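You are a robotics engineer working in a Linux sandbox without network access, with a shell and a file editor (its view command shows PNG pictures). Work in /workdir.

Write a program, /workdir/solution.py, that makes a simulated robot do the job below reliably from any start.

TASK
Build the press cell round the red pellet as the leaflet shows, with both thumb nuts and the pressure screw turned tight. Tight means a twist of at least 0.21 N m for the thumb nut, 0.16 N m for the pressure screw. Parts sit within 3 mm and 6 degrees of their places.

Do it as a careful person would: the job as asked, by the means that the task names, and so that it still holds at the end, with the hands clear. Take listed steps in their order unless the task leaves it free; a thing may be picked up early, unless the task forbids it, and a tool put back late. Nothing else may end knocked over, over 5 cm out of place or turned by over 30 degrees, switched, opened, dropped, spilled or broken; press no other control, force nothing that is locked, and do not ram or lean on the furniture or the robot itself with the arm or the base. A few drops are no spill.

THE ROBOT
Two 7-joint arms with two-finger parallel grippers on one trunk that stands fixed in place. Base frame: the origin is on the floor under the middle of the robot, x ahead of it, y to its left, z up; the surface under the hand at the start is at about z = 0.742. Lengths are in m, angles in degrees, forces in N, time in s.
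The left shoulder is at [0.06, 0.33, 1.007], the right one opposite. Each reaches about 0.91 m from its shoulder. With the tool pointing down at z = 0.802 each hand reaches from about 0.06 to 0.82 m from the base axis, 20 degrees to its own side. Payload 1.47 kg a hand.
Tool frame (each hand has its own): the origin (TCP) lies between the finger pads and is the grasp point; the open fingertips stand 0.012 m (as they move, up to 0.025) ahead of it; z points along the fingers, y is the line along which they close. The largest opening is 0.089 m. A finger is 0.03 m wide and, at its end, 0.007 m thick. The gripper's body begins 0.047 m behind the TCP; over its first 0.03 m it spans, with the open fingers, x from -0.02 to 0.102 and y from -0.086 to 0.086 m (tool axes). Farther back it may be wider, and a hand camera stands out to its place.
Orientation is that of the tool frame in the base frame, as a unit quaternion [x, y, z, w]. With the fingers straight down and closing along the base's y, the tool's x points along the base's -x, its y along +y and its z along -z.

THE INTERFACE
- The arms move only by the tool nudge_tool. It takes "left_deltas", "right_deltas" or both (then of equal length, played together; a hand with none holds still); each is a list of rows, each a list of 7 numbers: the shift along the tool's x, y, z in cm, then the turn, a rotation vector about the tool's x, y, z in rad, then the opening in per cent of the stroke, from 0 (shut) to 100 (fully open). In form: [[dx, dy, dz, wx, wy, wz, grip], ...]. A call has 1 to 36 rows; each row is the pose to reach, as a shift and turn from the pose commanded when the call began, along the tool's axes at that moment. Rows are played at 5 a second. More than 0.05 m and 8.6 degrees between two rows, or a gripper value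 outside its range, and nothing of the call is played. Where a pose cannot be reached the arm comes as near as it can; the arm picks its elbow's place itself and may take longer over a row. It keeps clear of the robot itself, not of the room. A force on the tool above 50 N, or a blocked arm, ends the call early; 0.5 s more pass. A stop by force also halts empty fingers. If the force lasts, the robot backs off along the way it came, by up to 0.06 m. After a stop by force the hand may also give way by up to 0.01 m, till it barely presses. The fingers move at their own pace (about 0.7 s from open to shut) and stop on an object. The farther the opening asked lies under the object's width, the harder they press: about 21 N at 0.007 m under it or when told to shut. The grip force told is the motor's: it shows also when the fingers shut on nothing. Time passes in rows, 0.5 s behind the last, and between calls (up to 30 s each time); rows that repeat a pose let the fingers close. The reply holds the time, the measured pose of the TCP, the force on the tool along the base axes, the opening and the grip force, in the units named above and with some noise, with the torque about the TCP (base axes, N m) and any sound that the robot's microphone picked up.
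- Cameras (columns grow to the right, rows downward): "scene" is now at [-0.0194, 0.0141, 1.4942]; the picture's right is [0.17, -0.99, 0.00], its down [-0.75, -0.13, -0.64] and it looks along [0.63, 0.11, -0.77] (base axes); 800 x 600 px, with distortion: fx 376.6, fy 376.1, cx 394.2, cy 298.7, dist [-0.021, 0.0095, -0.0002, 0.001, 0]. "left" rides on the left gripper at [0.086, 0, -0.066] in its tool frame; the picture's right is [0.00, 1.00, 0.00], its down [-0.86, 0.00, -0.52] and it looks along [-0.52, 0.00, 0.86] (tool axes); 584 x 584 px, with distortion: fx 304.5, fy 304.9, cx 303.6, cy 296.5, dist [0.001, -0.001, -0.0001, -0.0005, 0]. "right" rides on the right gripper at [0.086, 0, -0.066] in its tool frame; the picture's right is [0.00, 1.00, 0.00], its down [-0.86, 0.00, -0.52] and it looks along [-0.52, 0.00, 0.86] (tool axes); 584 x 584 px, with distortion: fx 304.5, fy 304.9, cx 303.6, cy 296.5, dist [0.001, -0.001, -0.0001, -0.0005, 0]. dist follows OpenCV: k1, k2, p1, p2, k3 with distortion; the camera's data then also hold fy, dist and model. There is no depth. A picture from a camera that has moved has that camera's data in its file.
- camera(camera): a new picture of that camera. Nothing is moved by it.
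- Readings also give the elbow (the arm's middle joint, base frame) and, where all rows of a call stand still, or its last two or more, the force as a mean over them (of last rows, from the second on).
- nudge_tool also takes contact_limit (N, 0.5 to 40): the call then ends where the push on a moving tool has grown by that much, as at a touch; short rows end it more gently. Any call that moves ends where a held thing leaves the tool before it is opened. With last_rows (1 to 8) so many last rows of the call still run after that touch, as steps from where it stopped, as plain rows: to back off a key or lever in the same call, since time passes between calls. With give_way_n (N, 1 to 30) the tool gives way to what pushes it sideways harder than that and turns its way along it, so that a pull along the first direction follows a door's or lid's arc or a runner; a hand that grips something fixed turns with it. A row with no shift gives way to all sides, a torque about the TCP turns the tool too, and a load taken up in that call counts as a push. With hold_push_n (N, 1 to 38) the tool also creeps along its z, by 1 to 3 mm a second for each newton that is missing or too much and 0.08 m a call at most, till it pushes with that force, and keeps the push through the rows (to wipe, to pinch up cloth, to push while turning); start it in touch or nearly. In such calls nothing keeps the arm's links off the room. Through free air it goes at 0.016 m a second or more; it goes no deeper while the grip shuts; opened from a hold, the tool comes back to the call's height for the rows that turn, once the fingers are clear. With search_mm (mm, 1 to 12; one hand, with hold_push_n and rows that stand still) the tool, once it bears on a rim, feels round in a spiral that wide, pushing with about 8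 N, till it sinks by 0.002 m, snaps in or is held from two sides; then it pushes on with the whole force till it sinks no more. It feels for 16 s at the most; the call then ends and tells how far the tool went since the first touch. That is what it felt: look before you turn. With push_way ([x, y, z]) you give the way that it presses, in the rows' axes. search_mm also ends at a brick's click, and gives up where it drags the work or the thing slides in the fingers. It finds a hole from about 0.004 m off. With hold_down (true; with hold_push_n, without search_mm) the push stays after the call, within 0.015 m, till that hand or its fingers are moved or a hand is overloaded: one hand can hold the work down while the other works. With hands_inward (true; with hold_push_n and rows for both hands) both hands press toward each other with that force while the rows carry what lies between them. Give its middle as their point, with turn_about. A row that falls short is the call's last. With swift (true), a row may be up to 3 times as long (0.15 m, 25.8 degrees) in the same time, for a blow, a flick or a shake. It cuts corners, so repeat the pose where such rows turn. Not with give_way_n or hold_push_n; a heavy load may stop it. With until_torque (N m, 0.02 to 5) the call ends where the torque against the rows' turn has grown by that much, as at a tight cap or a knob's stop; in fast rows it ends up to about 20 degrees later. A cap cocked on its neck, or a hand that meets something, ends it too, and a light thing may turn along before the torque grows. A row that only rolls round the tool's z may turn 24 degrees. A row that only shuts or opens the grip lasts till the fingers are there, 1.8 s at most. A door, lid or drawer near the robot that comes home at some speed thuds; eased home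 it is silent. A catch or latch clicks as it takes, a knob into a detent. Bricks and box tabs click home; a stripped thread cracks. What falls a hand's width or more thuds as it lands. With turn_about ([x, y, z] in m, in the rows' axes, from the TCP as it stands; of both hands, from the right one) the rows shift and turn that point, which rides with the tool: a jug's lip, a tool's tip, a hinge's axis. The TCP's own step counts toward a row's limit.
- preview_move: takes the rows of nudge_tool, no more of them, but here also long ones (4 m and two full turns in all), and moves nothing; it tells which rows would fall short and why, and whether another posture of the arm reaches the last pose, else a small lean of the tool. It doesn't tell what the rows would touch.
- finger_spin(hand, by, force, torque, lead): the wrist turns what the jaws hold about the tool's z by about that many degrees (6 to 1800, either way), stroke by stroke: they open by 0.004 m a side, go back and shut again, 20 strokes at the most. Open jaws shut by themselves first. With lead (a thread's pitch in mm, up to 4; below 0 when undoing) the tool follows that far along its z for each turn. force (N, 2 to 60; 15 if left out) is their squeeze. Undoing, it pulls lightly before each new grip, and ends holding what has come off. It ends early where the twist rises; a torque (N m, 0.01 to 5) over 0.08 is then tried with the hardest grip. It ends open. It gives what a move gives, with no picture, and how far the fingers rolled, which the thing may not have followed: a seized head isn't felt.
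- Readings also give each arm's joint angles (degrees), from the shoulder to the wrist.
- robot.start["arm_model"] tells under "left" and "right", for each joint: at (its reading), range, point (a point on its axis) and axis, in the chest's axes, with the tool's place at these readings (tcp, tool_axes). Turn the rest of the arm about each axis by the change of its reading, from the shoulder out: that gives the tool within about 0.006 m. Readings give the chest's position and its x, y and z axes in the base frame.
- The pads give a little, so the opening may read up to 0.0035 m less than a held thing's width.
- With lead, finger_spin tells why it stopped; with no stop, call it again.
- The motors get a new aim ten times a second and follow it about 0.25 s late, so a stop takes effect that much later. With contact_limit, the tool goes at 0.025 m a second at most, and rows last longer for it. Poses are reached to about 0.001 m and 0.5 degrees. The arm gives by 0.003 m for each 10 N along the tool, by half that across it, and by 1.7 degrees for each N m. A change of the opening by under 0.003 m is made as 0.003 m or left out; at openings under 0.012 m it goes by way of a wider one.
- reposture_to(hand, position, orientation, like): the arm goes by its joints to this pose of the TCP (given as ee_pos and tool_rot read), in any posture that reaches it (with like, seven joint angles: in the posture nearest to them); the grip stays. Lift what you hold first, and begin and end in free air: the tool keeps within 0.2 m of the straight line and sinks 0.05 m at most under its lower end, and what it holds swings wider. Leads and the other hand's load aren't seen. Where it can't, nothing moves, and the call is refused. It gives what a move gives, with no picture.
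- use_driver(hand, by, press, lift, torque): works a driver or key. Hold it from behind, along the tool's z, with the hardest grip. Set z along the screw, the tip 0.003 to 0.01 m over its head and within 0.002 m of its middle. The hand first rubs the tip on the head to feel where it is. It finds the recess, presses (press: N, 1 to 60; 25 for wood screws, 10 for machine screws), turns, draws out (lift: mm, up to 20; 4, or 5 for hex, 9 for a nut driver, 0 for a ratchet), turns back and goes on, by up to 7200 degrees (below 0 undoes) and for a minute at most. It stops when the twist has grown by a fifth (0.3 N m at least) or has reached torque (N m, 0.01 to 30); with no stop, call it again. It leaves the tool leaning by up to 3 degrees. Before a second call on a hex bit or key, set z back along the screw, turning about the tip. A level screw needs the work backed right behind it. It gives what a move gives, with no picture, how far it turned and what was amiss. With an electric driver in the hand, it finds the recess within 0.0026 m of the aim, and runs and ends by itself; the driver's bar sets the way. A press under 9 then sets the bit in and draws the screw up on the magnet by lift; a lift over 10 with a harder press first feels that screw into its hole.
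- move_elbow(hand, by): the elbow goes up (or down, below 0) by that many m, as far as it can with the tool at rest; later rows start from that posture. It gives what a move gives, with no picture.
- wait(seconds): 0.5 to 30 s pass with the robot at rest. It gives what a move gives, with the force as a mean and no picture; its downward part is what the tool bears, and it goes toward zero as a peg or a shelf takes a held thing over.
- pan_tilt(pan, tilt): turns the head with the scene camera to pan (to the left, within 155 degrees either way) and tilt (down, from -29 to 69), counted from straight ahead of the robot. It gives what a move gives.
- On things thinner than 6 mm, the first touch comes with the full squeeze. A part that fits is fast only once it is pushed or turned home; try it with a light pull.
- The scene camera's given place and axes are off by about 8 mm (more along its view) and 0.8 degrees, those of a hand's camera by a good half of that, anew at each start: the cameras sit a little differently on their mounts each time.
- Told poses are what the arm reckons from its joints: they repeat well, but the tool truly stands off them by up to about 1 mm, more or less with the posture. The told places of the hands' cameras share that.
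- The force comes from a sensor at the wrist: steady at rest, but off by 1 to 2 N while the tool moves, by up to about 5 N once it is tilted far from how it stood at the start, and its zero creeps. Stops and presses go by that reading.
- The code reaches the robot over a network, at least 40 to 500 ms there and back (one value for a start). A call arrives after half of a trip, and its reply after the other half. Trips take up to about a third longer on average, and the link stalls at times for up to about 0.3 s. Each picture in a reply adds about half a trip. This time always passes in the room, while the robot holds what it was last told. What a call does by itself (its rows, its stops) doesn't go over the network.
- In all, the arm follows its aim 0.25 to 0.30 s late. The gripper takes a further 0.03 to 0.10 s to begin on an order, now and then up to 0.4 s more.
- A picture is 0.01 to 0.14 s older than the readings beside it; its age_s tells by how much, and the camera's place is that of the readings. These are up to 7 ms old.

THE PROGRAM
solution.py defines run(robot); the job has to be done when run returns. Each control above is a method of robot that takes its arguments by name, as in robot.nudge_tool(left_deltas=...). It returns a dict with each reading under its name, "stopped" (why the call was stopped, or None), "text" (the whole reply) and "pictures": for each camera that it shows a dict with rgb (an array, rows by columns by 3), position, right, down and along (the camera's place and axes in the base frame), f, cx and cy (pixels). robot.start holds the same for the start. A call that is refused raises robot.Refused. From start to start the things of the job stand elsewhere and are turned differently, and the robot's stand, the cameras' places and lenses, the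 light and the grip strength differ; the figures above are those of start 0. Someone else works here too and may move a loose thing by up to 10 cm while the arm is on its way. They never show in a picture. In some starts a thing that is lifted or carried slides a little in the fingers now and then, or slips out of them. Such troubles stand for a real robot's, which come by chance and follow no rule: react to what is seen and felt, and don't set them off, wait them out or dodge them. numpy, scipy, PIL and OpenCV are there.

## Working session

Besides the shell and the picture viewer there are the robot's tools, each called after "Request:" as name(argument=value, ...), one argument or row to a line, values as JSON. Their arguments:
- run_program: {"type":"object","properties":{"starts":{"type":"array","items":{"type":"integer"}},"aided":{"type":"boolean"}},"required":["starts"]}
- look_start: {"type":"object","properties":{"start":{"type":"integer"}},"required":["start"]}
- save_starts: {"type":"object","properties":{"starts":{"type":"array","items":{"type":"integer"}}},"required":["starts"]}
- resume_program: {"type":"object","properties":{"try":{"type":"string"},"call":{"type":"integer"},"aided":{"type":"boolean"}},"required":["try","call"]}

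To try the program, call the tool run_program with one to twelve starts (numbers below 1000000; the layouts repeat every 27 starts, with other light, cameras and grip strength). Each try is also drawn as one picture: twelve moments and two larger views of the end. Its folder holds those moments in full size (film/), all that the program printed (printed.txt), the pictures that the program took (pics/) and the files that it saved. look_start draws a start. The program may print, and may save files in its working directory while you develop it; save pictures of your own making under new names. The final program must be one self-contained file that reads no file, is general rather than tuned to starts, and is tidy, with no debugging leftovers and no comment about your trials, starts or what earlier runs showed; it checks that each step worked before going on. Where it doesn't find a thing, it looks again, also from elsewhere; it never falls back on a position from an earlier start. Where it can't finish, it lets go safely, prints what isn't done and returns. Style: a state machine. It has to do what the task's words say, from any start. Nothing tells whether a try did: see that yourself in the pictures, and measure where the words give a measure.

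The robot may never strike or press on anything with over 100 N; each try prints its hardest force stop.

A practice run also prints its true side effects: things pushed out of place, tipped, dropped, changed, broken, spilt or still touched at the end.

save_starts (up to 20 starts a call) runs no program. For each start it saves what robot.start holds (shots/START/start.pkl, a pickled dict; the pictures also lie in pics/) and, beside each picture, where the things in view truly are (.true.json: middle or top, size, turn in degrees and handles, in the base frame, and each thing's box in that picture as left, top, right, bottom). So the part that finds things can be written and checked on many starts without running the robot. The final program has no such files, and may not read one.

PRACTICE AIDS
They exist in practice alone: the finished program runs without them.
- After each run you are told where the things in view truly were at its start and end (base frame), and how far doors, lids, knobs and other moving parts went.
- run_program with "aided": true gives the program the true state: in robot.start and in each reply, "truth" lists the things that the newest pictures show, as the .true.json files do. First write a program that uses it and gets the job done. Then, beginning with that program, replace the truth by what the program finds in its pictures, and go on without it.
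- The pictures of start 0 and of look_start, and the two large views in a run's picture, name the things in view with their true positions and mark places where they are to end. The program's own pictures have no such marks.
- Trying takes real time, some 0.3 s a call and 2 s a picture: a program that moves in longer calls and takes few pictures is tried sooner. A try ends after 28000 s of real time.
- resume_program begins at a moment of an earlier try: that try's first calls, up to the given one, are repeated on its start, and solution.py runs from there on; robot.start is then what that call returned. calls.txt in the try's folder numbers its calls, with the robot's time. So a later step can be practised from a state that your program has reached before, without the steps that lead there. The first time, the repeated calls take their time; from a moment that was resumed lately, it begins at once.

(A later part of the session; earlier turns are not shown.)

```bash
cd /workdir && sed -n 1,300p dev/p4_job.py
```

```text
# --------------------------------------------------------------------- the job

@dataclass(eq=False)
class Step:
    """One picture of the leaflet; heights are those of the part's underside over the bench, in mm."""
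    kind: Kind
    side: str  # the tray that it comes from
    guide: Kind  # the part that it goes into or over
    entry: float  # where it first meets its guide
    stop: float  # where the hand sets it down
    seat: float  # where it ends
    x: float = 0.0  # its place along the frame
    pitch: float = 0.0
    torque: float = 0.0

    def __post_init__(self):
        for name in ("entry", "stop", "seat", "x", "pitch"):
            setattr(self, name, getattr(self, name) * MM)
        self.inside = self.stop + min(6.5 * MM, 0.45 * (self.entry - self.stop))  # a touch under this is past the rim


LEAFLET = [Step(LOWER_INSULATOR, "left", FRAME, 15, 11.8, 12),
           Step(ANVIL, "left", LOWER_INSULATOR, 25.5, 20.8, 21),
           Step(SLEEVE, "left", ANVIL, 47.5, 32.5, 33),
           Step(JACKET, "left", SLEEVE, 66.5, 36.7, 37),
           Step(PELLET, "left", SLEEVE, 67, 63.5, 48),
           Step(PLUNGER, "left", SLEEVE, 66.5, 57.5, 58),
           Step(UPPER_INSULATOR, "left", PLUNGER, 88, 82.4, 83),
           Step(BRIDGE, "right", FRAME, 134, 105.7, 106),
           *(Step(WASHER, "right", FRAME, 134, 120.3, 118, x) for x in POSTS),
           *(Step(NUT, "right", FRAME, 134, 128.8, 121.7, x, pitch=1.25, torque=0.21) for x in POSTS),
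           Step(SCREW, "right", BRIDGE, 124, 103.4, 98, pitch=1.5, torque=0.16)]
EASIEST_FIRST = [PELLET, JACKET, SLEEVE, LOWER_INSULATOR, UPPER_INSULATOR, PLUNGER, ANVIL,
                 BRIDGE, SCREW, NUT, WASHER]
LOOKOUTS = {"frame": [(0.58, 0.04), (0.50, 0.15), (0.50, -0.08), (0.62, 0.2)],
            "left": [(0.63, 0.31), (0.63, 0.18), (0.63, 0.44), (0.48, 0.3), (0.48, 0.1)],
            "right": [(0.63, -0.18), (0.62, -0.06), (0.63, -0.32), (0.48, -0.25), (0.48, -0.05)]}
# Where a part that meets the rim of its guide is tried next: x and y in mm, yaw in degrees.
OFFSETS = [0.36 * np.sqrt(i) * heading(137.5 * i) for i in range(26)]
TWISTS = [(0, 0, 0.5), (0, 0, -0.5)]
EASY_REACH = 0.665
NEAR_POST = np.array([0.43, 0.0, 0.0])
FAR_EDGE_X = 0.77
FINGER_ROOM = 0.012
MOST_PITCH = 60  # beyond this the wrist comes too near the bench
TOLERANCE = 0.003
MOST_VISITS = 8


class Failure(Exception):
    pass


class Job:
    """The state machine: each state is a method that returns the next one."""

    def __init__(self, robot):
        self.robot = robot
        self.arms = {side: Arm(robot, side) for side in ("left", "right")}
        self.side = "left"  # the arm at work
        self.todo = list(LEAFLET)
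        self.frame = None
        self.fitted = []  # (step, its pose on the frame)
        self.loose = []  # (kind, pose) as last seen
        self.decoys = []  # (kind, place) of what only looks like a part
        self.vacant = []  # flat places that parts were taken from
        self.snags = []  # (place, yaw) at which the fingers met something on their way down
        self.upset = False  # whether parts may have tumbled
        self.leads = []  # places where the wanted part may lie
        self.part = None  # where that part lies, or lay
        self.held = None  # its pose in the tool's axes
        self.sight = np.zeros(3)  # how far from that pose the camera showed it before it was lifted
        self.aim = None  # the point of the bench under its place, from its being carried there until it is inspected
        self.slack = []  # threaded parts whose twist stayed too low
        self.visits = Counter()

    def run(self):
        state = self.prepare
        while state:
            self.visits[state.__name__, len(self.todo)] += 1
            try:
                if self.visits[state.__name__, len(self.todo)] > MOST_VISITS:
                    raise Failure(f"no progress in '{state.__name__}'")
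                state = state()
            except Slipped:
                state = self.lost
            except (Failure, self.robot.Refused) as failure:
                state = self.give_up(failure)

    # ---- what is known

    @property
    def step(self):
        return self.todo[0]

    @property
    def arm(self):
        return self.arms[self.side]

    def cell(self):
        """The frame and the parts on it, as (shape, pose)."""
        if self.frame is None:
            return []
        return [(FRAME.shape, self.frame)] + [(step.kind.shape, self.frame @ pose) for step, pose in self.fitted]

    def posts(self):
        return [self.frame.outer([x * MM, 0, 0]) for x in POSTS]

    def obstacles(self):
        things = self.cell() + [(kind.shape, pose) for kind, pose in self.loose]
        return [(*pose.outer([x, 0, 0])[:2], radius, pose.pos[2] + top)
                for shape, pose in things for x, _, radius, _, top in shape.tubes]

    def best_yaw(self, pos, width, yaws=None):
        """The yaw that leaves the hand most room at a place and keeps its camera off the leaflet."""
        arm, obstacles = self.arm, [pillar for pillar in self.obstacles() if apart(pillar, pos) > 0.012]

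        def merit(yaw):
            tool = arm.stance(pos, yaw)
            overhang = max(0.0, tool.outer(CAMERA_TIP)[0] - FAR_EDGE_X)
            swivel = arm.swivel(pos, yaw)
            snags = sum(apart(pos, at) < 0.01 and abs(wrapped(yaw - other, 180)) < 25 for at, other in self.snags)
            return (min(clearance(tool, width, obstacles), 0.03) - overhang - 0.05 * snags
                    - 2e-5 * abs(wrapped(yaw - arm.sideways(pos))) - max(0.0, abs(swivel - 180) - 155))

        return max(arm.azimuth(pos) + arm.SWIVELS if yaws is None else yaws, key=merit)

    def use(self, side):
        """Leaves the bench to one arm."""
        self.side = side
        self.arms["right" if side == "left" else "left"].park()

    def use_arm_for(self, place):
        """Changes over to the other arm where the one at work would have to stretch."""
        if apart(place, self.arm.shoulder) > EASY_REACH:
            self.use(min(self.arms, key=lambda side: apart(place, self.arms[side].shoulder)))

    def look(self):
        picture = self.arm.look()
        if self.held is not None:
            picture.covers = [(self.step.kind.shape, picture.tool @ self.held)]
        return picture

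    def other_yaw(self, pos, yaw):
        swivel = self.arm.swivel(pos, yaw)
        return yaw + (60 if swivel < 90 or 180 < swivel < 270 else -60)

    def two_views(self, pos, yaw, over=TRAVEL_Z):
        """Two pictures of what lies under a place, from different sides; the hand ends at this yaw."""
        pictures = []
        for angle in (self.other_yaw(pos, yaw), yaw):
            self.arm.travel(pos, angle, over)
            pictures.append(self.look())
        return pictures

    def measure_frame(self, pictures, guess):
        """Takes the frame's place from the pictures; tells whether they show it near the guess."""
        guess = Pose(at_height(guess.pos, BENCH_Z), guess.rot)
        on_it = [(step.kind.shape, guess @ pose) for step, pose in self.fitted]
        match = fit([picture.behind(on_it) for picture in pictures], FRAME.shape, guess,
                    (4, 4, 0.5, 0, 0, 3), (8, 5, 3, 2, 1.5))
        if match.score > 0.35:
            self.frame = match.pose
        return match.score > 0.35

    # ---- getting ready

    def prepare(self):
        for arm in self.arms.values():
            arm.take_posture()
        for arm in self.arms.values():
            for swivel in (90, 50, 130):
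                arm.travel(arm.home, arm.sideways(arm.home, swivel))
                if arm.calibrate_camera():
                    break
            else:
                raise Failure(f"the {arm.side} camera does not show the fingers")
        self.use("left")
        return self.find_frame

    def find_frame(self):
        arm = self.arm
        for lookout in ([] if self.frame is None else [self.frame.pos]) + LOOKOUTS["frame"]:
            pos = at_height(lookout, 0.98)
            arm.travel(pos, arm.sideways(pos), pos[2])
            for guess in spot(self.look(), FRAME, arm.mat, pos, 0.2)[:1]:
                if self.frame is not None and abs(wrapped(guess.yaw - self.frame.yaw)) > 90:
                    guess = guess @ Pose.upright([0, 0, 0], 180)
                pos = at_height(guess.pos, self.headroom())
                if self.measure_frame(self.two_views(pos, arm.sideways(pos), pos[2]), guess):
                    near = (all(apart(post, self.arms["right"].shoulder) < EASY_REACH for post in self.posts())
                            and apart(self.frame.pos, self.arms["left"].shoulder) < EASY_REACH)
                    if self.held is not None:
                        return self.carry if near else self.set_down
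                    if self.aim is not None:
                        return self.inspect
                    return self.find_part if near else self.draw_frame
        return self.find_frame

    def draw_frame(self):
        """Slides the frame, by one post, to where both arms reach all of it."""
        arm, post = min(((arm, post) for arm in self.arms.values() for post in self.posts()),
                        key=lambda pair: pair[1][0] + 5 * max(0.0, apart(pair[1], pair[0].shoulder) - 0.69))
        self.use(arm.side)
        along = self.frame.inner(post)
        hold = at_height(post, BENCH_Z + FRAME.grip + tip_ahead(FRAME.span))
        yaw = self.best_yaw(hold, 0.05)
        arm.opening = 0.05
        arm.travel(at_height(hold, TRAVEL_Z), yaw)
        if not self.measure_frame([self.look()], self.frame):
            return self.find_frame
        hold = at_height(self.frame.outer(along), hold[2])
        arm.settle(arm.stance(at_height(hold, 0.91), yaw))
        if not arm.feel(hold - arm.pose.pos, 5) and arm.take(FRAME.span):
            corner = np.array([min(hold[0], NEAR_POST[0]), hold[1], hold[2] + 1.5 * MM])
            for goal in (corner, at_height(NEAR_POST, corner[2])):
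                arm.move(arm.stance(goal, yaw), 0.008)
            arm.shift(-1.5 * MM * UP)
        arm.jaws(0.05)
        self.frame = Pose(self.frame.pos + at_height(arm.pose.pos - hold, 0), self.frame.rot)
        arm.rise(TRAVEL_Z)
        return self.find_frame

    # ---- fetching a part

    def find_part(self):
        if not self.todo:
            return self.withdraw
        kind = self.step.kind
        self.use(self.step.side)
        wanted = Counter(step.kind for step in self.todo if step.side == self.step.side)
        last_seen = [pose.pos for other, pose in self.loose if other is kind]
        for lookout in self.leads + last_seen[:1] + LOOKOUTS[self.step.side]:
            pos = at_height(lookout, TRAVEL_Z)
            arm = self.arm
            arm.opening = STROKE
            arm.travel(pos, arm.sideways(pos, 60))
            picture = self.look().behind(self.cell())
            seen = []
            for other in (other for other in EASIEST_FIRST if wanted[other]):
                poses = spot(picture, other, arm.mat, pos, 0.17)
                if self.upset and other is kind and kind.round:
                    poses += spot_colour(picture, kind, arm.mat, pos, 0.17)
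                poses = [pose for pose in poses if pose.pos[0] < FAR_EDGE_X + 0.05
                         and not any(decoy is other and apart(pose.pos, at) < 0.008 for decoy, at in self.decoys)]
                for pose in poses[:wanted[other]]:
                    seen.append((other, pose))
                    picture.covers.append((other.shape, pose))
            self.loose = seen + [entry for entry in self.loose if entry[0] not in dict(seen) and entry[0] is not kind]
            found = [pose for other, pose in seen if other is kind]
            if found:
                self.part = found[0]
                self.use_arm_for(self.part.pos)
                return self.grasp
        self.decoys, self.upset = [], True
        return self.inspect

    def grasp(self):
        arm, kind = self.arm, self.step.kind
        opening, reach = kind.span + FINGER_ROOM, kind.grip + tip_ahead(kind.span)
        yaws = None if kind.round else [self.part.yaw, self.part.yaw + 180]
        yaw = self.best_yaw(self.part.pos + reach * UP, opening, yaws)
        by_frame = any(apart(self.part.pos, post) < 0.085 for post in self.posts())
        pictures = self.two_views(at_height(self.part.pos, 0.9 if by_frame else LOOK_Z), yaw)
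        pictures = [picture.behind(self.cell()) for picture in pictures]
        match = measure_loose(pictures, kind, arm.mat, self.part)
        if self.upset and kind.round:
            other = measure_tumbled(pictures, kind, arm.mat, self.part.pos)
            if other.score > max(0.28, match.score + (0.0 if 14 < other.pose.tilt < 150 else 0.15)):
                if other.pose.tilt > 5:
                    self.part = other.pose
                    return self.grasp_tumbled
                match = measure_loose(pictures, kind, arm.mat, Pose.upright(other.pose.pos))
        if match.score < 0.25:
            self.decoys.append((kind, self.part.pos))
            return self.find_part
        if not kind.round:
            yaw += wrapped(match.pose.yaw - yaw, 180)
        self.part = Pose.upright(match.pose.pos, yaw)
        tool = Pose(self.part.pos + reach * UP, arm.stance(at_height(self.part.pos, BENCH_Z + 0.085), yaw).rot)
        return self.lift if self.close_on(tool, kind.span, kind.height - kind.grip, 4 * MM) else self.find_part

    def grasp_tumbled(self):
        """Takes a tumbled part across its axis; where there is room, with the camera on the side of its top."""
        arm, kind = self.arm, self.step.kind
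        waist, opening = self.part.outer(kind.waist * UP), kind.girth + FINGER_ROOM
        self.forget(waist)
        yaw = self.best_yaw(waist, opening) if self.part.tilt > 150 else bearing(-self.part.rot[:, 2])
        pitch = np.clip(MOST_PITCH - self.part.tilt, -15, 0) * (apart(waist, arm.shoulder) < arm.SPAN)
        for yaw, pitch in ((yaw, pitch), (yaw, 0), (yaw + 180, 0)):
            rot = arm.stance(waist + 0.06 * UP, yaw, pitch).rot
            tool = Pose(waist + (7 * MM - tip_ahead(kind.girth)) * rot[:, 2], rot)
            if (abs(arm.swivel(waist, yaw) - 180) < 160 and tool.outer(CAMERA_TIP)[0] < FAR_EDGE_X + 0.05
                    and clearance(tool, opening, self.obstacles()) > -2 * MM):
                break
        arm.travel(at_height(waist, max(LOOK_Z, arm.pose.pos[2])), yaw)
        if not self.close_on(tool, kind.girth, kind.girth / 2 + 7 * MM, 8 * MM):
            return self.find_part
```

```bash
cd /workdir && sed -n 300,570p dev/p4_job.py
```

```text
            return self.find_part
        self.held = arm.pose.inverse() @ self.part
        arm.shift(0.03 * UP, 0.01)
        return self.set_down

    def close_on(self, tool, span, depth, slack):
        """Lowers the open jaws round a part that reaches so deep between them; tells whether they then hold it."""
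        arm, above = self.arm, (depth + 8 * MM) * UP
        arm.opening = span + FINGER_ROOM
        if arm.settle(Pose(tool.pos + above, tool.rot)):
            if not arm.feel(-above, pace=1.5 * MM):
                arm.settle(tool)
            if arm.pose.pos[2] < tool.pos[2] + slack and arm.take(span):
                return True
            arm.jaws(span + FINGER_ROOM)
        self.snags.append((tool.pos, arm.yaw))
        arm.shift(above)
        arm.rise(LOOK_Z)
        return False

    def forget(self, place):
        """Strikes the part at this place off the obstacles; it is looked for there if it gets lost."""
        self.loose = [entry for entry in self.loose if apart(entry[1].pos, place) > 0.025]
        self.leads = [place]

    def lift(self):
        arm, kind = self.arm, self.step.kind
        held = arm.pose.inverse() @ self.part
        self.held = Pose(held.pos * [1, 0, 1], turn([0, lean_of(held), 0]) @ DOWN)
        picture = arm.look()
        match = measure_held(picture, kind, self.held)
        sight = picture.tool.inner(match.pose.pos) - self.held.pos
        self.sight = sight.clip(-2.5 * MM, 2.5 * MM) * (match.score > 0.25)
        self.forget(self.part.pos)
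        if kind not in (PLUNGER, WASHER, SCREW):
            self.vacant.append(self.part.pos)
        arm.shift(0.03 * UP, 0.01)
        if self.part.pos[2] > BENCH_Z + 2 * TRAY_FLOOR and kind is WASHER:
            self.decoys.append((kind, self.part.pos))
        return self.carry

    def see_hold(self, picture):
        """Measures anew how the part sits in the fingers; tells whether it has slid."""
        match = measure_held(picture.bare(), self.step.kind, Pose(self.held.pos + self.sight, self.held.rot))
        held = picture.tool.inverse() @ match.pose
        held.pos -= self.sight
        slid = match.score > 0.25 and (abs(held.pos[2] - self.held.pos[2]) > 1.3 * MM
                                       or abs(lean_of(held) - lean_of(self.held)) > 3)
        if slid:
            self.held = held
        return slid

    def lost(self):
        """Gets clear of a part that has slipped out, and lets it come to rest."""
        arm = self.arm
        self.held, self.upset, self.leads = None, True, [arm.pose.pos] + self.leads
        arm.rise(TRAVEL_Z)
        arm.jaws(STROKE)
        self.robot.wait(seconds=3)
        return self.find_part if self.aim is None else self.inspect

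    def resting_stance(self):
        """Where the tool stands the held part, as upright as it can turn it, on a place that has room for the hand."""
        arm, kind = self.arm, self.step.kind
        if not kind.round:
            return self.part @ self.held.inverse()
        pitch = np.clip(-lean_of(self.held), -15, MOST_PITCH)
        places = [place for place in self.vacant if apart(place, arm.shoulder) < 0.73]
        choices = []
        for place in places or [at_height(self.part.pos, BENCH_Z + TRAY_FLOOR)]:
            for rank, swivel in enumerate((180, 160, 200, 140, 220) if pitch > 5 else (110, 250, 70, 290)):
                rot = arm.stance(place + 0.04 * UP, arm.azimuth(place) + swivel, pitch).rot
                waist, foot = rot @ self.held.outer(kind.waist * UP), rot @ self.held.pos
                tool = Pose(place - at_height(waist, min(foot[2], -0.025)), rot)
                room = clearance(tool, arm.width + FINGER_ROOM, self.obstacles())
                choices.append((min(room, 0.015) - 0.03 * apart(place, arm.shoulder) - 3e-4 * rank, tool))
        return max(choices, key=lambda choice: choice[0])[1]

    def set_down(self):
        """Puts the part down, to take it anew."""
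        arm, kind, tool, over = self.arm, self.step.kind, self.resting_stance(), self.headroom()
        arm.travel(at_height(tool.pos, over), lean_and_yaw(tool.rot)[1], over)
        arm.move(Pose(at_height(tool.pos, over), tool.rot))
        arm.settle(Pose(tool.pos + 0.015 * UP, tool.rot))
        arm.feel(-0.036 * UP)
        self.leads = [(arm.pose @ self.held).outer(kind.waist * UP)]
        self.held, self.aim, self.decoys, self.upset = None, None, [], True
        arm.jaws(arm.width + FINGER_ROOM)
        arm.shift((kind.height + 0.01) * UP, 0.015)
        arm.move(Pose(at_height(arm.pose.pos, TRAVEL_Z), arm.pose.rot))
        arm.move(arm.stance(arm.pose.pos, arm.yaw))
        return self.find_frame

    # ---- fitting it

    def headroom(self):
        """A height at which the hand, with what it holds, passes over the cell."""
        return TRAVEL_Z if self.held is None else max(TRAVEL_Z, BENCH_Z + FRAME.height + self.held.pos[2] + 0.025)

    def carry(self):
        """Takes the part over its place, and measures that place from close by."""
        arm, step, kind = self.arm, self.step, self.step.kind
        place = self.frame.outer([step.x, 0, step.stop + self.held.pos[2]])
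        yaws = None if kind.round else [self.frame.yaw, self.frame.yaw + 180]
        yaw = self.best_yaw(place, kind.span + FINGER_ROOM, yaws)
        over = self.headroom()
        arm.travel(at_height(place, over), self.other_yaw(place, yaw), over)
        picture = self.look()
        self.see_hold(picture)
        if not self.measure_frame([picture], self.frame):
            return self.find_frame
        hover = max(LOOK_Z, BENCH_Z + step.entry + self.held.pos[2] + 0.035)
        pictures = self.two_views(at_height(self.frame.outer([step.x, 0, 0]), hover), yaw, over)
        self.see_hold(pictures[-1])
        if not self.measure_frame(pictures, self.frame):
            return self.find_frame
        axis = self.frame.outer([step.x, 0, 0])
        for guide in (cover for cover in self.cell()[1:] if cover[0] is step.guide.shape):
            others = [cover for cover in self.cell()[1:] if cover[0] is not guide[0]]
            match = fit([picture.behind(others) for picture in pictures], *guide, (2, 2, 1, 0, 0, 0))
            axis = (match.pose if match.score > 0.25 else guide[1]).pos
        if not kind.round:
            yaw += wrapped(self.frame.yaw - yaw, 180)
        self.aim = Pose.upright(at_height(axis, BENCH_Z), yaw)
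        return self.seat

    def height(self):
        """That of the held part's underside over the bench."""
        return (self.arm.pose @ self.held).pos[2] - BENCH_Z

    def seat(self):
        """Lowers the part by touch; where it meets a rim, lifts it and tries a little aside."""
        arm, step, kind = self.arm, self.step, self.step.kind
        first_round = self.visits["seat", len(self.todo)] % 2
        offsets = OFFSETS[:1] + ([] if kind.round else TWISTS) + OFFSETS[1:]
        marks = [(0, 0, 0)] if kind.round else [(x * MM, 0, 0) for x in POSTS]
        for x, y, twist in offsets[:10] if first_round else offsets:
            start = Pose.upright([x * MM, y * MM, step.entry + 4 * MM], twist)
            arm.settle(self.aim @ start @ self.held.inverse(), self.held.outer(marks))
            touched = arm.feel((step.stop - 4 * MM - self.height()) * UP, 3 if kind.round else 2)
            if step.stop + 2.5 * MM < self.height() < step.entry - 5 * MM:
                touched = arm.feel((step.stop - 4 * MM - self.height()) * UP, 6)
            if touched and self.height() < step.inside:
                return self.start_thread if step.torque else self.centre
            arm.shift((step.entry + 5 * MM - self.height()) * UP, 0.006)
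            if self.see_hold(self.look()) or not touched:
                return self.carry
        return self.carry if first_round else self.set_down

    def centre(self):
        """Slides a part of the stack onto the frame's axis, so that the plays of the parts do not add up."""
        arm, step = self.arm, self.step
        if step.kind.round and step.kind is not PELLET and not step.x:
            part = Pose.upright(at_height(self.frame.pos, BENCH_Z + self.height() + 0.5 * MM), self.aim.yaw)
            if apart(part.pos, (arm.pose @ self.held).pos) > 0.4 * MM:
                arm.settle(part @ self.held.inverse(), self.held.pos[None])
        return self.release

    def knob_grip(self, yaw):
        """Where the tool stands to turn the threaded part."""
        kind = self.step.kind
        return self.arm.stance(self.part.pos + (kind.grip + tip_ahead(kind.span)) * UP, yaw)

    def start_thread(self):
        self.part = Pose.upright(at_height((self.arm.pose @ self.held).pos, BENCH_Z + self.step.stop))
        self.held = None
        return self.run_down

    def regrip(self):
        """Puts the open jaws round a threaded part that still stands too high."""
        arm = self.arm
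        arm.opening = self.step.kind.span + FINGER_ROOM
        tool = self.knob_grip(arm.yaw)
        arm.settle(Pose(tool.pos + 0.02 * UP, tool.rot))
        return self.release if arm.feel(-0.02 * UP) else self.run_down

    def run_down(self):
        """Spins the part down its thread until the twist rises."""
        arm, step = self.arm, self.step
        ahead, snug = 360 * (self.part.pos[2] - BENCH_Z - step.seat) / step.pitch, False
        while ahead > -1440 and not snug:
            snug, rolled = arm.spin(np.clip(ahead + 270, 360, 1080), 1.35 * step.torque, step.pitch)
            ahead -= max(rolled, 90)
            self.part.pos[2] = BENCH_Z + step.seat + max(ahead, 0) * step.pitch / 360
            arm.settle(self.knob_grip(arm.yaw))
        return self.tighten

    def tighten(self):
        """Turns on in small steps until the wrist, at rest, reads more than the twist asked for."""
        arm, step = self.arm, self.step
        best = 0.0
        for _ in range(5):
            arm.jaws(step.kind.span + FINGER_ROOM)
            arm.settle(self.knob_grip(arm.azimuth(self.part.pos) + 240))
            zero = arm.twist
            if not arm.take(step.kind.span):
                break
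            for _ in range(10):
                arm.roll(2.5, 2)
                best = max(best, arm.twist - zero)
                if best > 1.25 * step.torque:
                    return self.release
            if best < step.torque / 2:
                return self.run_down
            arm.roll(140, 6)
        if best < step.torque:
            self.slack.append(f"the {step.kind.name} holds a twist of only {best:.2f} N m")
        return self.release

    def release(self):
        arm, step = self.arm, self.step
        self.held = None
        arm.jaws(step.kind.span + FINGER_ROOM)
        arm.shift((step.entry - step.stop + step.kind.height - step.kind.grip + 0.005) * UP, 0.015)
        return self.inspect

    def inspect(self):
        """Looks whether the part sits at its place; if it does not, it is worked on again or searched for."""
        arm, step, kind = self.arm, self.step, self.step.kind
        pos = self.frame.outer([step.x, 0, max(LOOK_Z - BENCH_Z, step.entry + kind.height + 0.048)])
        arm.opening = 0.07
        pictures = self.two_views(pos, self.best_yaw(pos, 0.07) if self.aim is None else self.aim.yaw)
        self.aim = Pose.upright(at_height(pos, BENCH_Z), arm.yaw)
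        seat = Pose.upright([step.x, 0, step.seat])
        if not self.measure_frame([picture.behind([(kind.shape, self.frame @ seat)]) for picture in pictures], self.frame):
            return self.find_frame
        place, pictures = self.frame @ seat, [picture.behind(self.cell()) for picture in pictures]
        if kind is PELLET:
            match = Match(place, pellet_share(pictures, arm.mat, place), 1.0)
        else:
            match = measure_seated(pictures, kind, place, step.entry - step.seat)
        self.part, miss = match.pose, place.inner(match.pose.pos)
        if match.score < 0.25:
            self.aim = None
            return self.find_part
        if step.torque and miss[2] > TOLERANCE:
            return self.regrip
        self.aim = None
        if not step.torque and np.linalg.norm(miss) > TOLERANCE:
            return self.grasp
        self.fitted.append((self.todo.pop(0), self.frame.inverse() @ match.pose))
        self.leads = []
        return self.find_part

    # ---- the end

    def withdraw(self):
        for arm in self.arms.values():
            arm.park()
        for fault in self.slack:
            print("Not done:", fault)

    def give_up(self, failure):
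        print("Stopped:", failure)
        print("Not done:", ", ".join(step.kind.name for step in self.todo))
        with suppress(Slipped, self.robot.Refused):
            if self.held is not None:
                self.set_down()
        with suppress(self.robot.Refused):
            self.withdraw()


def run(robot):
    Job(robot).run()
```

```bash
cd /workdir && cat dev/p9_dev.py; cat dev/e_force.py; cat dev/t4.py; cat dev/tl.sh; cat dev/L.py; cat dev/build.py
```

```text
# ===================== DEV ONLY =====================
import pickle as _pk, sys as _sys, time as _time, traceback as _tb
np.set_printoptions(suppress=True, linewidth=250)
_S = dict(n=0, calls=0, job=None, t=0)
def _log(*a):
    with open('log.txt', 'a') as f: f.write(' '.join(str(x) for x in a) + '\n')
def _mm(v, d=1): return np.round(1000 * np.asarray(v), d)
class _Robot:
    def __init__(s, r): s._r = r; s.start = r.start; s.Refused = r.Refused
    def __getattr__(s, name):
        f = getattr(s._r, name)
        def call(**kw):
            r = f(**kw); _S['calls'] += 1; _S['t'] = r.get('t', _S['t'])
            if 'truth' in r: _S['truth'] = r['truth']
            if name == 'camera': return r
            side = kw.get('hand') or ('left' if 'left_deltas' in kw else 'right')
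            rows = kw.get(side + '_deltas'); opts = {k: v for k, v in kw.items() if 'deltas' not in k and k not in ('hand', 'orientation', 'like')}
            if side + '_ee_pos' not in r: return r
            rot = Rotation.from_quat(r[side + '_tool_rot']).as_matrix(); lean, yaw = lean_and_yaw(rot)
            _log(f"    c{_S['calls']} t{r['t']:.0f} {side[0]} {name if not rows else len(rows)}", opts or '', _mm(r[side + '_ee_pos']), f"yaw{yaw:.1f}", np.round(lean[:2], 1), 'F', r[side + '_contact_force'], 'Mz', r[side + '_ft_torque'][2], 'w', round(1000 * r[side + '_grip_width'], 1), r[side + '_grip_force'], 'j', np.round(r[side + '_joint angles']).astype(int).tolist() if len(rows or []) > 8 or not rows else '', (r['stopped'] or '').split(';')[0].replace('the force on the tool changed by as much as was asked','touch'))
            for l in r['text'].split('\n'):
                if not any(l.startswith(k) for k in ('t:', 'left_', 'right_', 'chest', 'head', 'truth')) and l.strip() and 'joints allow' not in l and 'changed by as much' not in l and 'commanded pose now' not in l: _log('      |', l[:400])
            return r
        return call
_look = Arm.look
def _look2(s):
    cam = s.robot.camera; got = {}
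    def spy(**kw):
        r = cam(**kw); got['shot'] = r['pictures'][s.side]; return r
    s.robot.camera = spy
    try: p = _look(s)
    finally: del s.robot.camera
    _S['n'] += 1; p.n = _S['n']
    shot = dict(got['shot']); shot['rgb'] = cv2.imencode('.png', shot['rgb'])[1]
    _pk.dump((shot, s.pose.pos, s.width, s.mount.pos, s.mount.rot, s.mat, s.side, _S.get('truth')), open(f"v{p.n:03d}.pkl", 'wb'))
    _log(f"    pic {p.n} (c{_S['calls']})")
    return p
Arm.look = _look2
def _name(shape): return next((k.name for k in globals().values() if isinstance(k, Kind) and k.shape is shape), 'other')
_fit = fit
def fit(pictures, shape, guess, spread, *a, **k):
    m = _fit(pictures, shape, guess, spread, *a, **k)
    if _sys._getframe(1).f_code.co_name not in ('spot', 'measure_held', 'match', '<genexpr>'):
        d = guess.inverse() @ m.pose
        _log('  FIT', _name(shape), [p.n for p in pictures], _mm(m.pose.pos), f'yaw{m.pose.yaw:.1f} tilt{m.pose.tilt:.1f}', 'd', _mm(d.pos), np.round(Rotation.from_matrix(d.rot).as_rotvec(degrees=True), 1), f'score {m.score:.2f} share {m.share:.2f}')
    return m
_spot = spot
def spot(picture, kind, *a, **k):
    f = _spot(picture, kind, *a, **k); _log('  SPOT', kind.name, [_mm(p.pos[:2], 0).astype(int).tolist() for p in f]); return f
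_cal = calibrate
def calibrate(ps):
    m, q = _cal(ps); _log('  CAL', _mm(m.pos - CAMERA_MOUNT.pos), round(q, 2)); return m, q
def _wrap(name):
    f = getattr(Job, name)
    def g(s, *a):
        _log(f"{name.upper()} {s.todo[0].kind.name if s.todo else ''} c{_S['calls']} t{_S['t']:.0f}", *a)
        try: _pk.dump(_freeze(s), open(f"s{_S['calls']:04d}_{name}.pkl", 'wb'))
        except Exception as e: _log('freeze failed', e)
        if STOP_AT and (name, len(LEAFLET) - len(s.todo)) == STOP_AT: raise SystemExit
        r = f(s, *a)
        if s.held is not None and name == 'lift': _log('  held', _mm(s.held.pos), np.round(Rotation.from_matrix(s.held.rot @ DOWN).as_rotvec(degrees=True), 1))
        return r
    g.__name__ = name; setattr(Job, name, g)
def _enc(v):
    if isinstance(v, Pose): return {'P': (v.pos, v.rot)}
    if isinstance(v, Step): return {'S': LEAFLET.index(v)}
    if isinstance(v, Kind): return {'K': v.name}
    if isinstance(v, (list, tuple)): return type(v)(_enc(x) for x in v)
    return v
def _dec(v):
    if type(v) is dict and len(v) == 1:
        if 'P' in v: return Pose(*v['P'])
        if 'S' in v: return LEAFLET[v['S']]
        if 'K' in v: return next(k for k in globals().values() if isinstance(k, Kind) and k.name == v['K'])
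    if isinstance(v, (list, tuple)): return type(v)(_dec(x) for x in v)
    return v
def _freeze(j):
    return ({k: _enc(v) for k, v in j.__dict__.items() if k not in ('robot', 'arms', 'visits')}, {s: {k: _enc(getattr(a, k)) for k in ('mount', 'mat', 'opening', 'load')} for s, a in j.arms.items()})
_mh = measure_held
def measure_held(p, kind, held):
    m = _mh(p, kind, held); h = p.tool.inverse() @ m.pose
    tr = _S.get('truth'); tr = (tr['things'] if isinstance(tr, dict) else tr) or []
    tt = [(_mm(p.tool.inner(t['centre']) + [0, 0, t['size'][2] / 2]), t['tilt']) for t in tr if kind.name in t['name'] and np.linalg.norm(t['centre'] - p.tool.pos) < 0.055]
    _log('  HOLD', kind.name, p.n, 'was', _mm(held.pos), 'moved', _mm(h.pos - held.pos), 'lean %.1f->%.1f' % (lean_of(held), lean_of(h)), 'score %.2f' % m.score, 'true', *tt)
    return m
_ms = measure_seated
def measure_seated(ps, kind, place, rise):
    m = _ms(ps, kind, place, rise)
    _log('  SEATED', kind.name, [p.n for p in ps], _mm(m.pose.pos), f'yaw{m.pose.yaw:.1f}', 'miss', _mm(place.inner(m.pose.pos)), f'score {m.score:.2f} share {m.share:.2f}')
    return m
def _true(kind, near):
    tr = _S.get('truth'); tr = (tr['things'] if isinstance(tr, dict) else tr) or []
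    c = [t for t in tr if kind.name in t['name']]
    if not c: return None
    t = min(c, key=lambda t: apart(t['centre'], near)); return _mm(t['centre']).tolist(), t['tilt']
_mt = measure_tumbled
def measure_tumbled(ps, kind, mat, around):
    m = _mt(ps, kind, mat, around)
    _log('  TUMBLED', kind.name, [p.n for p in ps], _mm(m.pose.outer(kind.height / 2 * UP)), f'tilt {m.pose.tilt:.0f} toward {bearing(m.pose.rot[:, 2]):.0f} score {m.score:.2f}', 'true', _true(kind, around))
    return m
_ml = measure_loose
def measure_loose(ps, kind, mat, guess):
    m = _ml(ps, kind, mat, guess)
    _log('  LOOSE', kind.name, [p.n for p in ps], _mm(m.pose.pos), f'yaw{m.pose.yaw:.1f} score {m.score:.2f}', 'true', _true(kind, guess.pos))
    return m
_sc = spot_colour
def spot_colour(picture, kind, *a, **k):
    f = _sc(picture, kind, *a, **k); _log('  BLOBS', kind.name, [_mm(p.pos[:2], 0).astype(int).tolist() for p in f]); return f
_ps = pellet_share
def pellet_share(*a):
    v = _ps(*a); _log('  SEATED red pellet share %.2f' % v); return v
_feel = Arm.feel
def _feel2(s, *a, **k):
    j = _S['job']; inseat = _sys._getframe(1).f_code.co_name == 'seat'
    if inseat: e0 = _mm(j.aim.inner((s.pose @ j.held).pos)[:2])
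    r = _feel(s, *a, **k)
    if inseat:
        P = j.aim.inverse() @ s.pose @ j.held
        _log('  TRY', j.step.kind.name, 'off', e0, _mm(P.pos[:2]), 'yaw %.1f tilt %.1f' % (P.yaw, P.tilt), 'touch', r, 'h %.1f' % (1000 * j.height()), 'stop', round(1000 * j.step.stop, 1))
    return r
Arm.feel = _feel2
for _n in STATES:
    if hasattr(Job, _n): _wrap(_n)
def run(robot):
    job = _S['job'] = Job(_Robot(robot)); t0 = _time.process_time()
    if RESUME:
        name, (d, arms) = RESUME[0], _pk.loads(RESUME[1])
        job.__dict__.update({k: _dec(v) for k, v in d.items()})
        for s, a in arms.items(): job.arms[s].__dict__.update({k: _dec(v) for k, v in a.items()})
        job.prepare = getattr(job, name)
    try:
        if EXPERIMENT: EXPERIMENT(job)
        else: job.run()
    except SystemExit: pass
    except Exception: _log(_tb.format_exc()); print(_tb.format_exc()[-600:])
    _log('END', _S['calls'], 'calls', _S['n'], 'pics', 't', _S['t'], 'cpu', round(_time.process_time() - t0))

_carry = Job.carry
_rng = None; _drops = Counter()
DROPS = {PLUNGER: 2, WASHER: 1, NUT: 2, SCREW: 3}
def carry(s):
    global _rng
    if _rng is None: _rng = np.random.default_rng(int(abs(s.robot.start['left_ee_pos'][0]) * 1e4) + 1)
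    kind, arm = s.step.kind, s.arm
    if _drops[len(s.todo)] < DROPS.get(kind, 0) and arm.pose.pos[2] < 0.86 and s.aim is None:
        _drops[len(s.todo)] += 1; s.visits.clear()
        h = _rng.uniform(0.02, 0.11); tilt = _rng.uniform(10, 45) * _rng.choice([1, 1, -0.4])
        if kind is NUT: tilt = _rng.uniform(35, 60)
        arm.shift(h * UP); arm.move(arm.pose @ Pose(np.zeros(3), turn([0, tilt, 0])))
        arm.jaws(kind.span + 0.012); arm.move(arm.stance(at_height(arm.pose.pos, 0.935), arm.yaw))
        _log('FORCED drop', kind.name, round(h * 1000), round(tilt))
        raise Slipped
    return _carry(s)
Job.carry = carry
from t1 import *
def rate(ps,shape,pose,mode):
    v=[];w=[]
    for p in ps:
        pts,ways=shape.outline(pose.inner(p.camera.pos)); sh=p.shows(pose.outer(pts)); pts,ways=pts[sh],ways[sh]
        pix,nor=with_normals(lambda q:p.project(pose.outer(q)),pts,ways)
        L=np.linalg.norm(p.project(pose.outer(pts+1e-4*ways))-pix,axis=1)
        a=p.agreement(pix,nor)
        if mode==2: a=np.max([p.agreement(pix+d*nor,nor) for d in (-1,0,1)],0)
        v.append(a); w.append(L)
    return np.average(np.concatenate(v),weights=np.concatenate(w))
def all_cases():
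    out=[(r,k,ns[1:],c,t) for r,k,ns,c,t in cases() if t>5]
    for f in sorted(glob.glob('/workdir/runs/024*/log.txt')):
        for l in open(f):
            m=re.match(r'  TUMBLED (.*) \[(\d+), (\d+)\] \[(.*?)\] tilt (\d+).*true (.*)',l)
            if m:
                kind=next(k for k in EASIEST_FIRST if k.name==m.group(1)); c=np.array([float(x) for x in m.group(4).split()])/1000
                tr=eval(m.group(6)); ok=tr and apart(np.array(tr[0])/1000,c)<0.01
                if not ok or tr[1]>5: out.append((f.split('/')[3],kind,[int(m.group(2)),int(m.group(3))],c,tr[1] if ok else -1))
    return out
if __name__=='__main__':
  for run,kind,ns,c,tilt in all_cases():
    ps=[V(run,n) for n in ns]; m=measure_tumbled(ps,kind,ps[0].mat,c)
    print(run[4:],kind.name,ns,tilt,'found %.0f'%m.pose.tilt,'plain %.2f weighted %.2f loose %.2f'%(m.score,rate(ps,kind.solid,m.pose,1),rate(ps,kind.solid,m.pose,2)))
#!/bin/bash
# tl.sh run : the story of the tumbled parts
awk '/^FORCED|^LOST/{on=1} /^CARRY/{if(on&&!skip){print; on=0}} on' runs/$1/log.txt | grep -E "^FORCED|^GRASP_T|^SET_DOWN|TUMBLED|LOOSE|^CARRY|^GIVE|force on|blocked|short|thud|Trace|Error" | cut -c1-${2:-175}
import sys;sys.path.insert(0,'/workdir/dev')
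exec(''.join(open(f'/workdir/dev/{f}.py').read() for f in ('p1_vision','p2_parts','p3_arm','p4_job')))
import pickle,time,json,glob,os,re
from mont import mont
np.set_printoptions(suppress=True,linewidth=220,precision=2)
def V(run,n):
    shot,tcp,w,mp,mr,mat,side,truth=pickle.load(open(f'/workdir/runs/{run}/v{n:03d}.pkl','rb'))
    shot=dict(shot); shot['rgb']=cv2.imdecode(shot['rgb'],1)
    p=Picture(shot,tcp,w,Pose(mp,mr)); p.mat=mat; p.side=side; p.n=n
    p.truth=(truth['things'] if isinstance(truth,dict) else truth) or []
    return p
def mm(v): return np.round(1000*np.asarray(v),1)
def crop(p,at,half=50,k=4,things=(),gamma=0.7):
    u=np.round(p.project(np.array(at))).astype(int)
    im=np.pad(p.rgb,((300,300),(300,300),(0,0)))[u[1]+300-half:u[1]+300+half,u[0]+300-half:u[0]+300+half,::-1]
    im=cv2.resize((255*(im/255.)**gamma).astype(np.uint8),None,fx=k,fy=k,interpolation=cv2.INTER_CUBIC)
    for shape,pose in things:
        pts=pose.outer(shape.outline(pose.inner(p.camera.pos))[0]); pts=pts[p.shows(pts)]
        for q in (p.project(pts)-u+half+0.5)*k-0.5: cv2.circle(im,tuple(np.round(q).astype(int).tolist()),1,(255,0,255),-1)
    return np.ascontiguousarray(im[::-1,::-1])
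"""build.py [final] [stop=state:index] [resume=runs/X/s0123_state.pkl] [exp=file]"""
import sys,os
a=dict(x.split('=') if '=' in x else (x,1) for x in sys.argv[1:])
s=''.join(open(f'/workdir/dev/{f}.py').read() for f in ('p1_vision','p2_parts','p3_arm','p4_job'))
if 'final' not in a:
    st=a.get('stop'); st=(st.split(':')[0],int(st.split(':')[1])) if st else None
    r=a.get('resume'); r=(os.path.basename(r)[6:-4],open(r,'rb').read()) if r else None
    s+=f"\nSTOP_AT={st!r}\nRESUME={r!r}\nEXPERIMENT=None\nSTATES='run_down lift prepare find_frame draw_frame find_part grasp carry seat search tighten release inspect lost set_down grasp_tumbled review withdraw give_up centre regrip'.split()\n"
    s+=open('/workdir/dev/p9_dev.py').read()
    if 'exp' in a: s+=open(a['exp']).read()
open('/workdir/solution.py','w').write(s); compile(s,'solution.py','exec')
```

```bash
cd /workdir && cat dev/t1.py; echo ------; cat dev/t3.py; grep -n -A3 "^SCREW" dev_bak3/p2_parts.py; nproc; python3 dev/summ.py 024
```

```text
from L import *
import sys
def solid(kind,extra=()):
    tubes=[tuple(t) for t in kind.shape.tubes/MM]+list(extra)
    return Shape(tubes,[(0,r,z) for _,bore,radius,foot,top in tubes for r in (bore,radius) if r for z in (foot,top)])
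SOL={k:solid(k,[(0,4.6,8,0,5)] if k is NUT else []) for k in EASIEST_FIRST if k.round}
def cases():
    out=[]
    for run in ('023_start3','023_start8','023_start11','023_start16'):
        for l in open(f'/workdir/runs/{run}/log.txt'):
            m=re.match(r'DROP (.*) h \d+ tilt [-\d]+ \[(.*?)\] moved \d+ \[(.*?)\] tilt (\d+) yaw (.*)',l)
            if m:
                kind=next(k for k in EASIEST_FIRST if k.name==m.group(1))
                out.append((run,kind,[int(x) for x in m.group(2).split(',')],np.array([float(x) for x in m.group(3).split()])/1000,int(m.group(4))))
    return out
AXES=[np.zeros(3)]+[t*heading(a) for t,n in ((25,8),(50,12),(75,16),(100,16)) for a in np.arange(n)*360/n]+[np.array([180.,0,0])]
def head(kind):
    t=max(kind.shape.tubes,key=lambda t:t[2]*(t[4]-t[3])); return (t[3]+t[4])/2*UP
def hull_centre(ps,kind,mat,c):
    g=np.stack(np.meshgrid(*[np.arange(-32,33,2.)]*3,indexing='ij'),-1)*MM
    a=np.prod([likeness(p.colours((c+g).reshape(33,-1,3)),kind,mat).reshape(g.shape[:3]) for p in ps],0)
    from scipy.ndimage import gaussian_filter
    a=gaussian_filter(a,kind.span/4/(2*MM),mode='constant')
    return c+g[np.unravel_index(np.argmax(a),a.shape)]
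def tumbled(ps,kind,mat,c):
    res=[]
    for ax in AXES:
        R=turn(ax)
        res.append(fit(ps,SOL[kind],Pose(c-R@head(kind),R),(10,10,10,25,25,0),(8,5,3)))
    res.sort(key=lambda m:-m.score)
    res=[fit(ps,SOL[kind],m.pose,(6,6,6,15,15,0),(4,3,2,1.5)) for m in res[:6]]
    return max(res,key=lambda m:m.score)
if __name__=='__main__':
    ims=[]; rng=np.random.default_rng(0)
    for run,kind,ns,c,tilt in cases():
        if tilt<5: continue
        ps=[V(run,n) for n in ns[1:]]; t0=time.time()
        c0=c+rng.normal(0,0.004,3)*(0.3 if kind is WASHER else 1)
        h=c0 if kind is WASHER else hull_centre(ps,kind,ps[0].mat,c0)
        m=tumbled(ps,kind,ps[0].mat,h)
        up=measure_loose(ps,kind,ps[0].mat,Pose.upright(at_height(h,BENCH_Z+kind.rest)))
        print(run,kind.name,ns,'true',tilt,'found %.0f'%np.degrees(np.arccos(m.pose.rot[2,2])),'err',mm(m.pose.outer(kind.height/2*UP)-c),'hull err',mm(h-m.pose.outer(head(kind))),'score %.2f upright %.2f'%(m.score,up.score),'%.1fs'%(time.time()-t0))
        for p in ps: ims.append(crop(p,c,half=56,k=2,things=[(SOL[kind],m.pose)]))
    while len(ims)%8: ims.append(ims[0]*0)
    cv2.imwrite('/tmp/a.png',np.vstack([np.hstack(ims[i:i+8]) for i in range(0,len(ims),8)]))
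------
from t1 import *
def cell(p):
    fr=[t for t in p.truth if 'frame' in t['name']]
    return [(FRAME.shape,Pose.upright(at_height(fr[0]['centre'],BENCH_Z),fr[0]['yaw']))] if fr else []
cs=cases()
for run,kind,ns,c,tilt in cs:
    p=V(run,ns[0]); p=p.behind(cell(p)); t0=time.time()
    bl=spot_colour(p,kind,p.mat,p.tool.pos,0.17); sp=spot(p,kind,p.mat,p.tool.pos,0.17)
    d=[round(1000*apart(b.pos,c)) for b in bl]; ds=[round(1000*apart(b.pos,c)) for b in sp]
    g=min(bl+sp,key=lambda b:apart(b.pos,c)) if bl+sp else None
    if g is None or apart(g.pos,c)>0.03: print(run,kind.name,tilt,'NOT SEEN',d,ds); continue
    ps=[V(run,n) for n in ns[1:]]; ps=[q.behind(cell(q)) for q in ps]
    m=measure_tumbled(ps,kind,p.mat,g.pos); up=measure_loose(ps,kind,p.mat,g)
    print(run[4:],kind.name,'blobs',d,'spots',ds,'true',tilt,'found %.0f'%m.pose.tilt,'err',mm(m.pose.outer(kind.height/2*UP)-c),'score %.2f upright %.2f'%(m.score,up.score),'%.1fs'%(time.time()-t0))
72:SCREW = Kind("pressure screw",
73-             Shape([(0, 0, 16.6, 36, 49.6), (0, 0, 4.8, 0, 36)], [(0, 16.8, 49.2)], [(0, 16.5, 36)]),
74-             BLACK, face=(0, 16.5, 49.6), span=33.2, grip=36)
75-
2
== 024_start26 grip 27.8 twist [(8, 0.34), (13, 0.29)]
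  h: insul 12.2 | anvil 20.7 | sleev 32.6 | jacke 36.4 | pelle 62.7 | plung 57.5 | insul 86.5,82.3 | bridg 119.5,105.6 | washe 120.8,117.8 | nut 129.3,129.4
  rep brass plunger {'FIND_PART': 6, 'GRASP': 6, 'LIFT': 3, 'LOST': 2, 'GRASP_TUMBLED': 3, 'SET_DOWN': 3, 'FIND_FRAME': 3}
  rep washer {'FIND_PART': 5, 'GRASP': 5, 'LIFT': 4, 'FIND_FRAME': 1}
  rep thumb nut {'FIND_PART': 7, 'GRASP': 7, 'LIFT': 6, 'LOST': 4, 'FIND_FRAME': 1}
  rep pressure screw {'FIND_PART': 2, 'GRASP': 2, 'FIND_FRAME': 8}
   | heard: thud
   LOST brass plunger c218 t359
   GRASP_TUMBLED brass plunger c227 t375
   SET_DOWN brass plunger c236 t392
   | heard: thud
   LOST brass plunger c269 t458
   GRASP_TUMBLED brass plunger c278 t474
   SET_DOWN brass plunger c285 t488
   GRASP_TUMBLED brass plunger c308 t535
   SET_DOWN brass plunger c314 t551
   LOST washer c454 t784
   GRASP_TUMBLED washer c463 t802
   SET_DOWN washer c470 t820
   LOST washer c536 t937
   | heard: thud
   LOST thumb nut c590 t1032
   | heard: thud
   LOST thumb nut c611 t1071
   GRASP_TUMBLED thumb nut c663 t1305
   SET_DOWN thumb nut c670 t1328
   | heard: thud
   LOST thumb nut c709 t1402
   LOST thumb nut c730 t1439
   LOST pressure screw c804 t1701
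   GRASP_TUMBLED pressure screw c813 t1718
   SET_DOWN pressure screw c820 t1734
   GIVE_UP pressure screw c921 t1906 no progress in 'find_frame'
   END 923 calls 233 pics t 1913.5 cpu 100
== 024_start27 grip 27.7 twist []
  h: insul 11.5 | anvil 20.6 | sleev 32.7 | jacke 66.5,66.7,36.4 | pelle 62.9
  rep brass plunger {'FIND_PART': 9, 'GRASP': 9, 'GRASP_TUMBLED': 2}
   | heard: thud
   LOST brass plunger c244 t411
   GRASP_TUMBLED brass plunger c337 t574
   | stops so far: 1, the hardest at 62 N
   | stopped in row 5 (left hand): the force on the tool passed its limit at 62 N (the readings are from after the stop); the commanded pose is now the measured one
   | stops so far: 1, the hardest at 62 N
   | stops so far: 1, the hardest at 62 N
   | stops so far: 1, the hardest at 62 N
   | stops so far: 1, the hardest at 62 N
   | stops so far: 1, the hardest at 62 N
   | stops so far: 1, the hardest at 62 N
   | stops so far: 1, the hardest at 62 N
   | stops so far: 1, the hardest at 62 N
   | stops so far: 1, the hardest at 62 N
   GRASP_TUMBLED brass plunger c353 t603
   | stops so far: 1, the hardest at 62 N
   | stops so far: 1, the hardest at 62 N
   | stops so far: 1, the hardest at 62 N
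   | stops so far: 1, the hardest at 62 N
   | stops so far: 1, the hardest at 62 N
   | stops so far: 1, the hardest at 62 N
   | stops so far: 1, the hardest at 62 N
   | stops so far: 1, the hardest at 62 N
   GIVE_UP brass plunger c361 t618 no progress in 'find_part'
   | stops so far: 1, the hardest at 62 N
   | stops so far: 1, the hardest at 62 N
   | stops so far: 1, the hardest at 62 N
   END 364 calls 105 pics t 623.6 cpu 42
== 024_start28 grip 27.7 twist []
  h: insul 11.8 | anvil 20.7 | sleev 32.9 | jacke 36.8 | pelle 63.0
  rep steel anvil {'FIND_PART': 2, 'GRASP': 2}
  rep brass plunger {'FIND_PART': 9, 'GRASP': 9, 'FIND_FRAME': 1}
   LOST brass plunger c236 t397
   GRASP_TUMBLED brass plunger c253 t427
   SET_DOWN brass plunger c261 t444
   GIVE_UP brass plunger c341 t598 no progress in 'find_part'
   END 343 calls 102 pics t 604.1 cpu 41
```

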